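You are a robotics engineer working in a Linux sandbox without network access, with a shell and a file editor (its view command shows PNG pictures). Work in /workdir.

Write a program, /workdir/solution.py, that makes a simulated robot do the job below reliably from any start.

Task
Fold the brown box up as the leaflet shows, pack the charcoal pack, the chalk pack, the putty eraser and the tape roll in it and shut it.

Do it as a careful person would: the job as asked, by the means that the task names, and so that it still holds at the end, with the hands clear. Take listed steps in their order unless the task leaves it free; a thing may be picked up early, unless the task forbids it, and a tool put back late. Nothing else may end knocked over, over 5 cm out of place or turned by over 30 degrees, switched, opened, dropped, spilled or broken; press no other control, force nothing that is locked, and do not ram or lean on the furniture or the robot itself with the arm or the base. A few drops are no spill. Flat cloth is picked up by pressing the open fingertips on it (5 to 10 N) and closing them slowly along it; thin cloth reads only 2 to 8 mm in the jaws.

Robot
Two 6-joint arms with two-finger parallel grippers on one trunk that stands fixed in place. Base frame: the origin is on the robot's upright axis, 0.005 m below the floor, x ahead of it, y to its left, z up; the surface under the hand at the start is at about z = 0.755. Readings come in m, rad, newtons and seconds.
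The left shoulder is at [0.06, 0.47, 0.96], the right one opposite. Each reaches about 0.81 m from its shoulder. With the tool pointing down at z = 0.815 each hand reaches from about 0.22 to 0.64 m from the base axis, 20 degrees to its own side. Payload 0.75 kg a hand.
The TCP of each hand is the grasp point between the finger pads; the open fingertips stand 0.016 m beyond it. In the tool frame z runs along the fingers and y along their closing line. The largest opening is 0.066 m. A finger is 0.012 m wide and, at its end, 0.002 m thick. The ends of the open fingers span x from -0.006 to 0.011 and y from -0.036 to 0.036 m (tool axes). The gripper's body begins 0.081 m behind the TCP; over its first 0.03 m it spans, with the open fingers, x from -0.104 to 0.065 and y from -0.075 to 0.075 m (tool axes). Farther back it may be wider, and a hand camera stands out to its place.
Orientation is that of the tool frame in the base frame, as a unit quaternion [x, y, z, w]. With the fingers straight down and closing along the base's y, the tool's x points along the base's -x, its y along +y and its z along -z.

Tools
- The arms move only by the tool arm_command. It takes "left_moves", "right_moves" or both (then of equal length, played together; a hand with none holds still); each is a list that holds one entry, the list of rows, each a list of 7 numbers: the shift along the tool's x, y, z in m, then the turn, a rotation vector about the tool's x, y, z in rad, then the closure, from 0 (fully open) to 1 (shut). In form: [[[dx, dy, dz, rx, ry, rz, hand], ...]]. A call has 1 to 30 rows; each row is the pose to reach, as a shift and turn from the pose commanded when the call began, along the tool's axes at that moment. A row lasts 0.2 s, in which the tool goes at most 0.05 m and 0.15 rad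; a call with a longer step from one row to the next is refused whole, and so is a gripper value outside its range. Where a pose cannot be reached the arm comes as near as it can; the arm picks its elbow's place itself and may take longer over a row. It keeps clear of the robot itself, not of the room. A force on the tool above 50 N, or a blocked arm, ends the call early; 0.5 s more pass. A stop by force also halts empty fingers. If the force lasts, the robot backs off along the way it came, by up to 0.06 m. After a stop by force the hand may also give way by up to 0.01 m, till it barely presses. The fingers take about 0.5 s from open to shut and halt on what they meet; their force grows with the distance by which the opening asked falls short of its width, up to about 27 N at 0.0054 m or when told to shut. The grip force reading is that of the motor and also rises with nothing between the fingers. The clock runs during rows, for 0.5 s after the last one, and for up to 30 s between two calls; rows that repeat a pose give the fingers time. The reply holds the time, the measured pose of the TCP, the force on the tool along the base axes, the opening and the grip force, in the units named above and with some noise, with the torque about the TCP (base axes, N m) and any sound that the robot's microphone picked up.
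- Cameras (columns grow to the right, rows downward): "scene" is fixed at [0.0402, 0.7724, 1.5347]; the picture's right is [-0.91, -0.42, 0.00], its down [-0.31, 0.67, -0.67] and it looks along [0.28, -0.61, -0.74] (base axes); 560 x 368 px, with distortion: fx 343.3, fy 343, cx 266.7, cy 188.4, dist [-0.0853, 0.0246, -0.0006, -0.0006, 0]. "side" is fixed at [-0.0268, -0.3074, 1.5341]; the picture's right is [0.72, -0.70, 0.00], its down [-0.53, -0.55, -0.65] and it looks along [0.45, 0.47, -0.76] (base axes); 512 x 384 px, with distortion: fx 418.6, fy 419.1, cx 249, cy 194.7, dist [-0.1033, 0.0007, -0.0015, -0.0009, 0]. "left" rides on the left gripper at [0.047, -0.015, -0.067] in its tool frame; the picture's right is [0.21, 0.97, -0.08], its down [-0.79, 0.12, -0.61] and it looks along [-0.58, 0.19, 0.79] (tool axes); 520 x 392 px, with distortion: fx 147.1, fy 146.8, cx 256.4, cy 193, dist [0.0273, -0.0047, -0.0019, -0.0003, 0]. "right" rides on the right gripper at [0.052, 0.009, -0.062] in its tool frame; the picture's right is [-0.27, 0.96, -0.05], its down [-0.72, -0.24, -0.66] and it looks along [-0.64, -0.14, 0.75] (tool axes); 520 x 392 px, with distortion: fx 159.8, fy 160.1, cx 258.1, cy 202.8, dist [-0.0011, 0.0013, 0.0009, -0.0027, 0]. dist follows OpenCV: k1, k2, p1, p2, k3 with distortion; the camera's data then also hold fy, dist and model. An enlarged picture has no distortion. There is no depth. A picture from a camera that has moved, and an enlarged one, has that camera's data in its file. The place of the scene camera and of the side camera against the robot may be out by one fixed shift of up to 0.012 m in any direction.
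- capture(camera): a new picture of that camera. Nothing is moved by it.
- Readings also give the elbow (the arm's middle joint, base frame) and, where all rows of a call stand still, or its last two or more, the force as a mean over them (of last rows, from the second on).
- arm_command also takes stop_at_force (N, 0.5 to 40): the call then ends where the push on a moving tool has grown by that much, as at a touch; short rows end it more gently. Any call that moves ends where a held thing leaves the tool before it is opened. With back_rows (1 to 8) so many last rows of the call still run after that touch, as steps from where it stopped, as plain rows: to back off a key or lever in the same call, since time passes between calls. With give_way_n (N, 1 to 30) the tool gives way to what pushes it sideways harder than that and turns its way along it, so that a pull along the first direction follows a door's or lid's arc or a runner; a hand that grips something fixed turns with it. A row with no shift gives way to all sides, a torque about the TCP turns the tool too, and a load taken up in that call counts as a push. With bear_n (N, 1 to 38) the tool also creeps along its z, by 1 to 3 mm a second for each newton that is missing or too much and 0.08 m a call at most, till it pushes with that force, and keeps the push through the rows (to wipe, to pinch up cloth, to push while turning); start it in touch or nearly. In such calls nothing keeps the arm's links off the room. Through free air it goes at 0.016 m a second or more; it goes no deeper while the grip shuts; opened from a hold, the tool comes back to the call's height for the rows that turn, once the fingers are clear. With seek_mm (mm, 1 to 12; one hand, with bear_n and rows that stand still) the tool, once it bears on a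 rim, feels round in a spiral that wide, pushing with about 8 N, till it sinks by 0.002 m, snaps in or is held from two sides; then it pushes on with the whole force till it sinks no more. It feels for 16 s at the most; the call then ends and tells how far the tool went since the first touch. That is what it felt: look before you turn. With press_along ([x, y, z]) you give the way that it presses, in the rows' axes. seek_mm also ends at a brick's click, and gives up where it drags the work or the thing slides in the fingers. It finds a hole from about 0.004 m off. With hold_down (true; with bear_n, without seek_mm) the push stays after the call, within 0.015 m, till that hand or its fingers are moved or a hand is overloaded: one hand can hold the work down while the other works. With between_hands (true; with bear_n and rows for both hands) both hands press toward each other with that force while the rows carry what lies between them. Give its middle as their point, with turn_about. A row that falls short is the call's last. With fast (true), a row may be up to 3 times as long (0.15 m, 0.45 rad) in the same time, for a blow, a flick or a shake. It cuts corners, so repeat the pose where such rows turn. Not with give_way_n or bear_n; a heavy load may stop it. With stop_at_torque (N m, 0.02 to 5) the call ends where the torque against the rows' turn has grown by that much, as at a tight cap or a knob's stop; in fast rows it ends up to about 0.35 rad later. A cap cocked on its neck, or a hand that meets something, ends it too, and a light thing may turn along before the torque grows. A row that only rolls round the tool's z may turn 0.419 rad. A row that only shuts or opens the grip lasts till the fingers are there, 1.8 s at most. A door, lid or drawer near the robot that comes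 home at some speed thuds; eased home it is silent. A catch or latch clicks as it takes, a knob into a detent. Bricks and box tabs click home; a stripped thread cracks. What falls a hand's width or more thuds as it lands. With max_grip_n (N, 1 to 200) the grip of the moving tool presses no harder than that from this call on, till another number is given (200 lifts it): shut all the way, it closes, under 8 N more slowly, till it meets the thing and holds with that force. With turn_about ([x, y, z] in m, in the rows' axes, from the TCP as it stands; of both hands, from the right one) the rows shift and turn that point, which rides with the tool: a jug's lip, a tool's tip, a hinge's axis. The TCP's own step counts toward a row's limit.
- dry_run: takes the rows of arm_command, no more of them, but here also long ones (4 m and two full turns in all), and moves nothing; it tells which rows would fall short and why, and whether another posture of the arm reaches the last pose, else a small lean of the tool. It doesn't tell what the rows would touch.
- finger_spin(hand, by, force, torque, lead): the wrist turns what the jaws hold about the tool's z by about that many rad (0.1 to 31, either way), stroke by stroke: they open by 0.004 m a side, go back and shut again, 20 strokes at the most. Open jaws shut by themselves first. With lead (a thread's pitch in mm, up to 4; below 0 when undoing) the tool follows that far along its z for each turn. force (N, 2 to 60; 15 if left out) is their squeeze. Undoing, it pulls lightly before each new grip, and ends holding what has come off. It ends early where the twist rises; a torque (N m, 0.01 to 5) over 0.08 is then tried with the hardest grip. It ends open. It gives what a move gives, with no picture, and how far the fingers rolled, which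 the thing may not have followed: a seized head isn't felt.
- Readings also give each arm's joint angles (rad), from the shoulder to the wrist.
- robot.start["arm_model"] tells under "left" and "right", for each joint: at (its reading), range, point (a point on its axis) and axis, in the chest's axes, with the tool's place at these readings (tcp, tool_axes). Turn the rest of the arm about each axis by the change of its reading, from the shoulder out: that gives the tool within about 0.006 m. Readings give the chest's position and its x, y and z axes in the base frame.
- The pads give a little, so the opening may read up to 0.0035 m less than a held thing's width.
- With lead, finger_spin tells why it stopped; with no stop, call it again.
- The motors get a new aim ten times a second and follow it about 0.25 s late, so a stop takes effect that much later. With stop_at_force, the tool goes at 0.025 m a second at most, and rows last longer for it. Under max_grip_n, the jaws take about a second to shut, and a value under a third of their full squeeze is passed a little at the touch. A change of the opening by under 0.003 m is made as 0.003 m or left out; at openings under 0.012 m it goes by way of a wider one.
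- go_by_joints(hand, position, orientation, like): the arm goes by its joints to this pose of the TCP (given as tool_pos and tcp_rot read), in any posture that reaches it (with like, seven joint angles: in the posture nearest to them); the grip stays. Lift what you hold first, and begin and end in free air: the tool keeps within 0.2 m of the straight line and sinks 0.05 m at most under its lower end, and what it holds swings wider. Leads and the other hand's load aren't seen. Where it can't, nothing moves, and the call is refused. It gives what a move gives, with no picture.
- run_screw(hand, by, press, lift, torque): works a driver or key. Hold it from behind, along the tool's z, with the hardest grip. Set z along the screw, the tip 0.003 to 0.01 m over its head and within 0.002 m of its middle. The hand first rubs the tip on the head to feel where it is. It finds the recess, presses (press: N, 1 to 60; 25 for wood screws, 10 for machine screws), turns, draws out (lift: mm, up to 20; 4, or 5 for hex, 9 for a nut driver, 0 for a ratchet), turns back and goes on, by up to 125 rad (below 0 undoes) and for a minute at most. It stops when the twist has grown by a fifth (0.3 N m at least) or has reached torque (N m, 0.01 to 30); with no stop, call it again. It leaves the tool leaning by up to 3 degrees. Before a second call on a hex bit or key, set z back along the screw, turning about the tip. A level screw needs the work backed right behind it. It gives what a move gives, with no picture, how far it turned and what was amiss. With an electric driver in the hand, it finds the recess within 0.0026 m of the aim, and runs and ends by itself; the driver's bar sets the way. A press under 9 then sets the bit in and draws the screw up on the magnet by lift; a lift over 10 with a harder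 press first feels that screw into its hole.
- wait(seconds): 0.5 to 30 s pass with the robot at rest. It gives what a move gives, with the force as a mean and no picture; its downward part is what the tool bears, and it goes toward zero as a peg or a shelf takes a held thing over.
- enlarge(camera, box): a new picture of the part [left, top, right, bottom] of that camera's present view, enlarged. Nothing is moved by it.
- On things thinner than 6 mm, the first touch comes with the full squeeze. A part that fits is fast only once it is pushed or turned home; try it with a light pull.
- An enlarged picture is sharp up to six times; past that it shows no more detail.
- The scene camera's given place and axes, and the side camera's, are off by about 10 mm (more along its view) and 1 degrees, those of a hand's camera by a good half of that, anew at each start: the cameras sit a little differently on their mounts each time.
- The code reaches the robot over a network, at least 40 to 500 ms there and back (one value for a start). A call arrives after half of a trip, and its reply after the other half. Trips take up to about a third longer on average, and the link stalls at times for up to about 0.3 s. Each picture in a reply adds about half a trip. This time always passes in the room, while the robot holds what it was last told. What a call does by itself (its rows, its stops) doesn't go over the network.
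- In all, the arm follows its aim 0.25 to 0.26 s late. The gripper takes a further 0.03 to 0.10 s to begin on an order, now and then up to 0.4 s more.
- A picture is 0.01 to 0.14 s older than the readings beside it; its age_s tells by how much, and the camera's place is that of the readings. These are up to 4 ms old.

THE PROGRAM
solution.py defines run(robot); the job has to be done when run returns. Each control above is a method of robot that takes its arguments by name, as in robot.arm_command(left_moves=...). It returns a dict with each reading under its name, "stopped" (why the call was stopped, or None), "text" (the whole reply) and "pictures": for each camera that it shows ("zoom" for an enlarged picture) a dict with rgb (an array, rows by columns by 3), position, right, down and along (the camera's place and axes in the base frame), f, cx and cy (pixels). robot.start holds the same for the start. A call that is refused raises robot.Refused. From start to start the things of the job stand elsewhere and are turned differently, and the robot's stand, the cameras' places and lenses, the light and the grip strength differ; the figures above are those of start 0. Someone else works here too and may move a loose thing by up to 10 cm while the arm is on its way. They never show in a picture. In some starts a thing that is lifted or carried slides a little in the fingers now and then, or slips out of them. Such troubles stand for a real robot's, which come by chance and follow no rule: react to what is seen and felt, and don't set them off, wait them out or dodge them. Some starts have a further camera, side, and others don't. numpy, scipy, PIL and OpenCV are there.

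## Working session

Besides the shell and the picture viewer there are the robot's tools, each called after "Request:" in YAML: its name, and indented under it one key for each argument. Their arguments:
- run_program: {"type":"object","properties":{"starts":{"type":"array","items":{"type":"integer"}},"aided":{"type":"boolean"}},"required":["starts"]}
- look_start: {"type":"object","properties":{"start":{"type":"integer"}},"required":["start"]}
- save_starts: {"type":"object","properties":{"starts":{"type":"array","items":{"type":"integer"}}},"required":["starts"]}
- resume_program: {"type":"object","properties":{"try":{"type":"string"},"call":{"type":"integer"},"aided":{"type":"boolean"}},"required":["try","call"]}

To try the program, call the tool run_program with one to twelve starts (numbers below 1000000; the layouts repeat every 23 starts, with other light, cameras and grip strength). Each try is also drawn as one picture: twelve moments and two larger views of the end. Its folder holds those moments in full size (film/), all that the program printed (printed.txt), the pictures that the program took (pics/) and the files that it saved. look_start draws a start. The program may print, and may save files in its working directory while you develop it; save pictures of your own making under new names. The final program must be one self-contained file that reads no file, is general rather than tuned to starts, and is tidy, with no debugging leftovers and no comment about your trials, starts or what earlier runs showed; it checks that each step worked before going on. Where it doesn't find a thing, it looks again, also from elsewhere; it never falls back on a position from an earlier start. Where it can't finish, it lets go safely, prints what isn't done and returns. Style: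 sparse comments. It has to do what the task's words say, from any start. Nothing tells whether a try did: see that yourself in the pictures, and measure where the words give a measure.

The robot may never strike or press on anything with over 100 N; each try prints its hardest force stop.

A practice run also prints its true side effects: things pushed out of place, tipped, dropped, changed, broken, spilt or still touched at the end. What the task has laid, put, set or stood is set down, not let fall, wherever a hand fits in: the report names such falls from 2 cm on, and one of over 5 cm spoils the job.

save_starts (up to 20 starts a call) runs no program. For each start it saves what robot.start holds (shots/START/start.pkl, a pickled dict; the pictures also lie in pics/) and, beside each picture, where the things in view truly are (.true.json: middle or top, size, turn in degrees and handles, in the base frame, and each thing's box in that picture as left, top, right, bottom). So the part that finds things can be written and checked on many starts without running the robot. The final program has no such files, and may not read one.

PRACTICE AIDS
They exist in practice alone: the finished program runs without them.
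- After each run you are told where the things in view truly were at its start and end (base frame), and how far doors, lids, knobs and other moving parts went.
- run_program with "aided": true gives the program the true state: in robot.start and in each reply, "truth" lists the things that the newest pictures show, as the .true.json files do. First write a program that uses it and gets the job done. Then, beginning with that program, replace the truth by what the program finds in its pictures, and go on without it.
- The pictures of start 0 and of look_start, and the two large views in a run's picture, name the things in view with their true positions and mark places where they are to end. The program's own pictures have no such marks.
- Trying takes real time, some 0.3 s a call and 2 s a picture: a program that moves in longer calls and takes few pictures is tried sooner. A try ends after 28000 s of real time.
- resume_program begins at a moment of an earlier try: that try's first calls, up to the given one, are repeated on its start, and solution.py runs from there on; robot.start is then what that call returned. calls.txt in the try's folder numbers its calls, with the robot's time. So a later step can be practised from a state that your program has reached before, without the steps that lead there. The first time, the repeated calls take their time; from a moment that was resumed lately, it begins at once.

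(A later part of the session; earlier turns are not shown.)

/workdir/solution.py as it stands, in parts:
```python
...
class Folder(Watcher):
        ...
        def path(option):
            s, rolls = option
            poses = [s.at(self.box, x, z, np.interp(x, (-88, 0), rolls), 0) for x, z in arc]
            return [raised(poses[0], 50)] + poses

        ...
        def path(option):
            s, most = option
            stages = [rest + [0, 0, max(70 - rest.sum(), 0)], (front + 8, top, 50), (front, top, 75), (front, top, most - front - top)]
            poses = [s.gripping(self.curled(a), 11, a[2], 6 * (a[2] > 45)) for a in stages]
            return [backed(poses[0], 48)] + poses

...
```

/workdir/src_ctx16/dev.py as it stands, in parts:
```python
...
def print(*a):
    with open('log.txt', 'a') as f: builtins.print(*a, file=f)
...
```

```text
truly, parts that move: brown box left side turns from 90 (shut) to 0 (open) degrees: 0 at the start, 0 to 136.6 on the way, 89.5 at the end; brown box left back ear turns from 90 (shut) to 0 (open) degrees: 0 at the start, -3.2 to 145.4 on the way, 89.4 at the end; brown box back wall turns from 90 (shut) to 0 (open) degrees: -0 at the start, -1.1 to 90.5 on the way, 87.4 at the end; brown box left front ear turns from 90 (shut) to 0 (open) degrees: -0 at the start, -3.1 to 146.1 on the way, 89.6 at the end; brown box inner wall turns from 90 (shut) to 0 (open) degrees: 0 at the start, 0 to 126 on the way, 87 at the end; brown box front wall turns from 90 (shut) to 0 (open) degrees: -0 at the start, -1.5 to 91.3 on the way, 89.4 at the end; brown box wall top turns from 90 (shut) to 0 (open) degrees: 0 at the start, -0.1 to 93.8 on the way, 92.1 at the end; brown box right side turns from 90 (shut) to 0 (open) degrees: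 0 at the start, 0 to 137.6 on the way, 89.6 at the end
```

```bash
cd /workdir && ls -la solution.py && wc -l solution.py && python3 -c "import ast;ast.parse(open('solution.py').read());print('ok')" && grep -nE "open\(|pickle|truth|imwrite|\.save\(" solution.py | head; ls runs | grep '^114' ; ls runs/114_start246; ls runs/114_start246/film; ls runs/114_start246/pics | tail -20; cat t16.py
```

```text
-rw-r--r-- 1 agent agent 111209 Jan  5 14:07 solution.py
2196 solution.py
ok
114_start243
114_start244
114_start245
114_start246
114_start247
114_start248
114_start249
114_start250
114_start251
114_start252
114_start253
114_start254
calls.txt
film
film.png
pics
printed.txt
solution.py
00_0s.png
01_63s.png
02_107s.png
03_173s.png
04_278s.png
05_388s.png
06_620s.png
07_838s.png
08_1036s.png
09_1281s.png
10_1523s.png
11_1862s.png
793_zoom.json
793_zoom.png
794_zoom.json
794_zoom.png
842_left.json
842_left.png
844_left.json
844_left.png
845_zoom.json
845_zoom.png
846_zoom.json
846_zoom.png
854_left.json
854_left.png
856_left.json
856_left.png
857_zoom.json
857_zoom.png
858_zoom.json
858_zoom.png
# t16.py RUN call... : montage of the pictures taken at these calls
exec(open('off.py').read())
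d=glob.glob('runs/'+sys.argv[1])[0]; ims=[cv2.resize(picture(d,int(n))[0]['rgb'],(520,392)) for n in sys.argv[2:]]
if len(ims)%2: ims.append(0*ims[0])
Image.fromarray(np.vstack([np.hstack(ims[i:i+2]) for i in range(0,len(ims),2)])).save('v/m.png')
```

```bash
cd /workdir && for d in runs/114_start*/; do echo "== $d"; tail -5 $d/printed.txt; done; grep -nE "capture|enlarge" runs/114_start246/calls.txt | tail -30
```

```text
== runs/114_start243/
== runs/114_start244/
== runs/114_start245/
== runs/114_start246/
== runs/114_start247/
== runs/114_start248/
== runs/114_start249/
== runs/114_start250/
== runs/114_start251/
== runs/114_start252/
== runs/114_start253/
== runs/114_start254/
670:670 1557.9 s capture
683:683 1587.7 s capture
685:685 1592.1 s capture
686:686 1592.3 s enlarge
687:687 1592.5 s enlarge
689:689 1597.3 s capture
691:691 1601.7 s capture
692:692 1601.9 s enlarge
693:693 1602.1 s enlarge
696:696 1609.9 s capture
698:698 1612.3 s capture
701:701 1627.2 s capture
717:717 1660.7 s capture
719:719 1665.1 s capture
720:720 1665.3 s enlarge
721:721 1665.5 s enlarge
724:724 1673.4 s capture
726:726 1675.8 s capture
729:729 1687.1 s capture
731:731 1689.5 s capture
732:732 1689.7 s enlarge
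733:733 1689.8 s enlarge
779:779 1808.6 s capture
781:781 1811.0 s capture
782:782 1811.2 s enlarge
783:783 1811.4 s enlarge
791:791 1842.6 s capture
793:793 1844.2 s capture
794:794 1844.4 s enlarge
795:795 1844.5 s enlarge
```

```bash
cd /workdir && for d in runs/113_start*/ runs/114_start*/; do cmp -s $d/solution.py solution.py && echo -n "same " || echo -n "DIFF "; done; echo
python3 - <<'E'
import glob,numpy as np,cv2,os
from PIL import Image
ims=[]
for d in sorted(glob.glob('runs/114_start*')):
    z=sorted(glob.glob(d+'/pics/*zoom.png'),key=lambda p:int(os.path.basename(p).split('_')[0]))
    im=cv2.resize(np.array(Image.open(z[-1]).convert('RGB')),(400,300))
    cv2.putText(im,d[-3:],(5,25),0,0.9,(255,255,0),2)
    ims.append(im)
Image.fromarray(np.vstack([np.hstack(ims[i:i+4]) for i in range(0,12,4)])).save('v/end114.png')
E
python3 t16.py 114_start246 717 719 720 721 729 732
```

```text
same same same same same same same same same same same same same same same same same same same same same same 
```

View /workdir/v/end114.png

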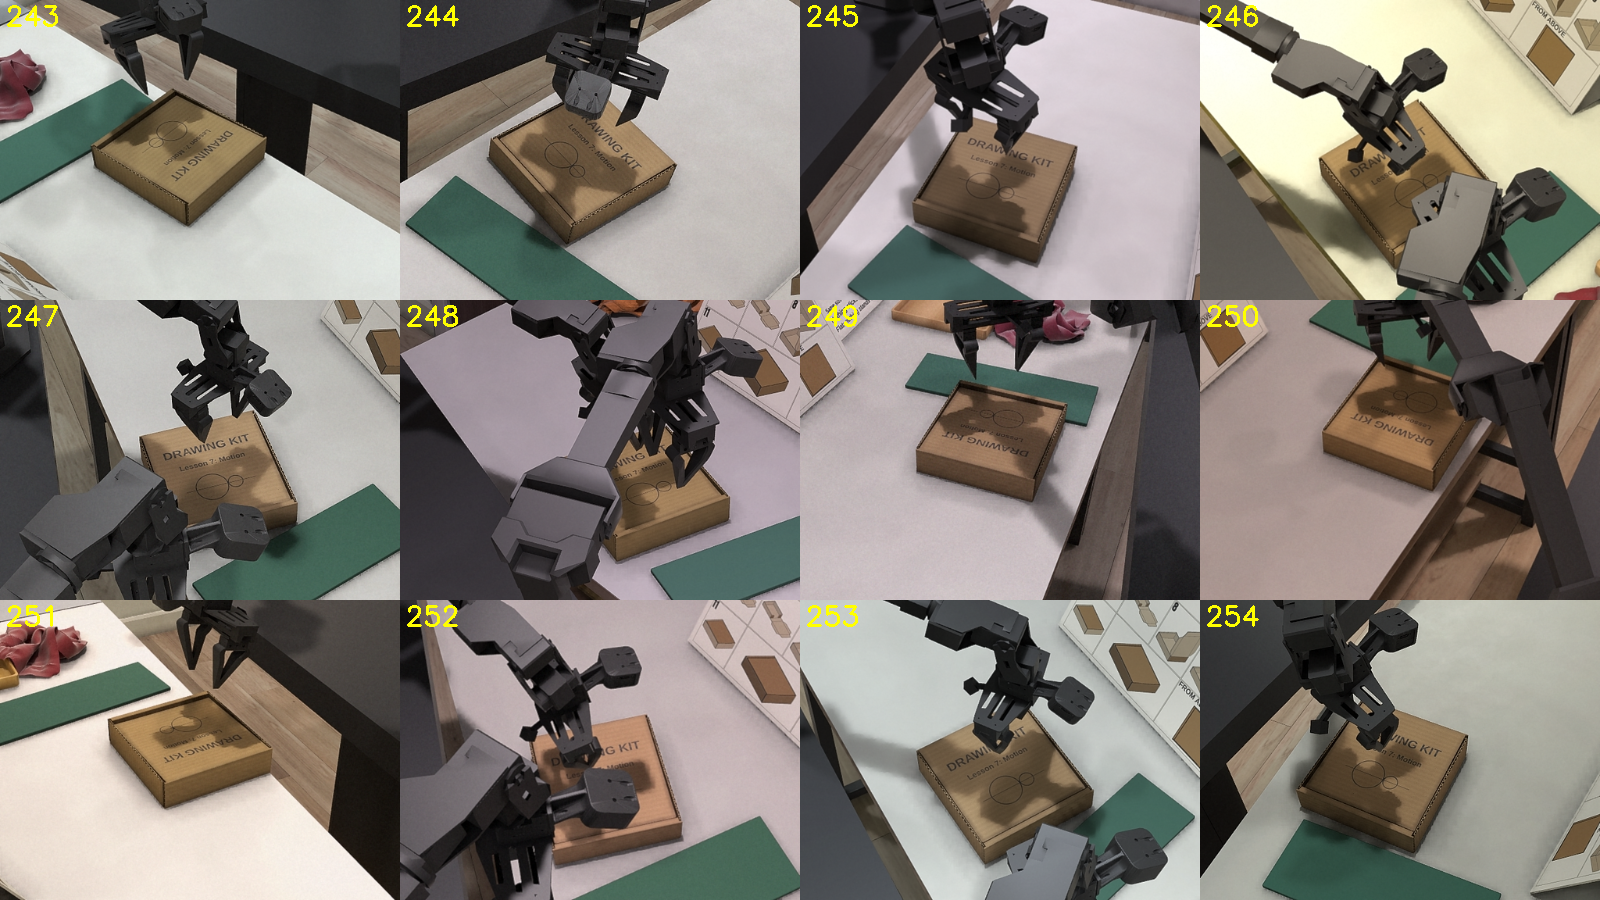

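View /workdir/v/m.png

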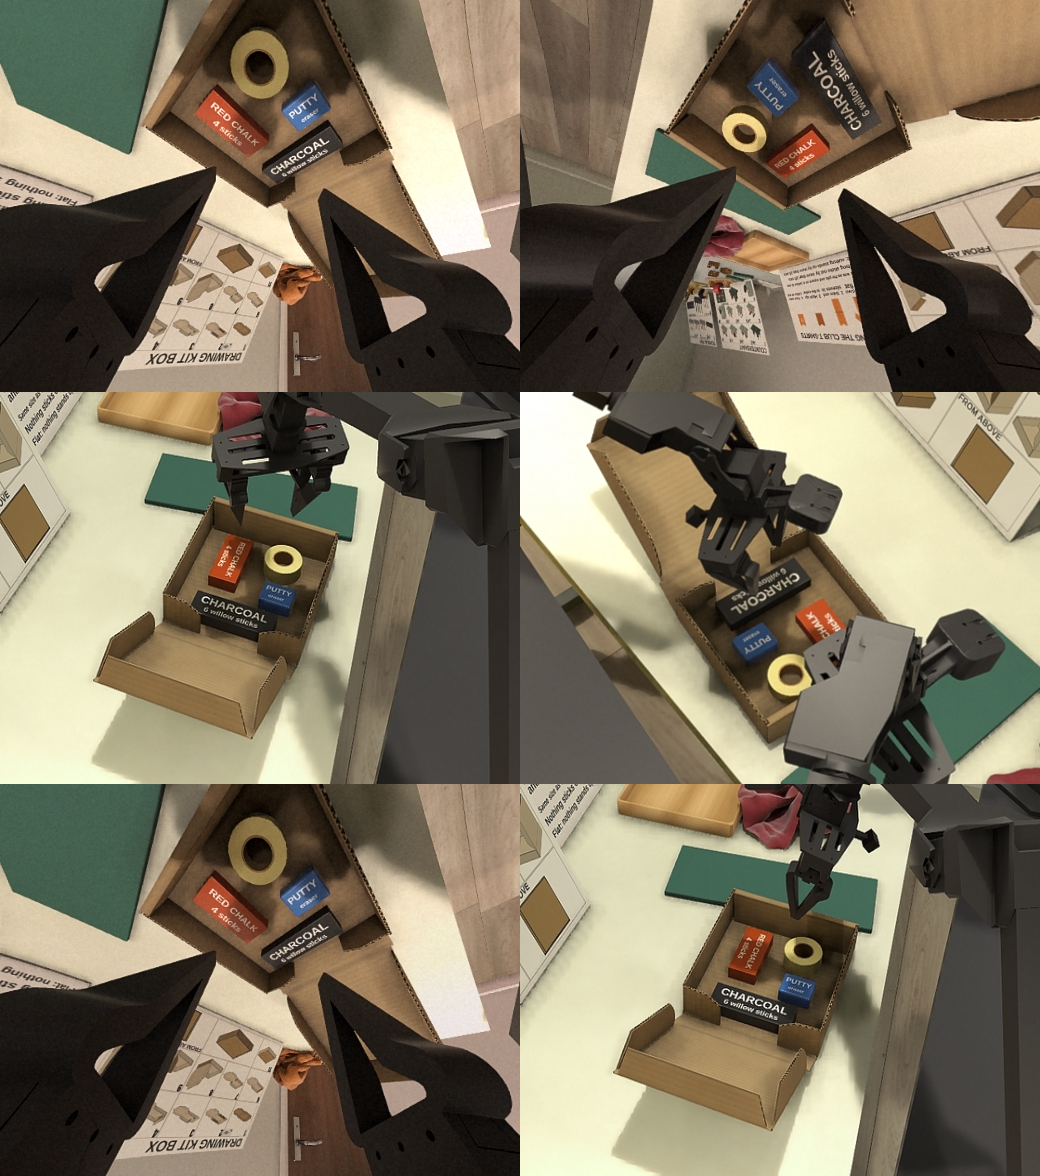

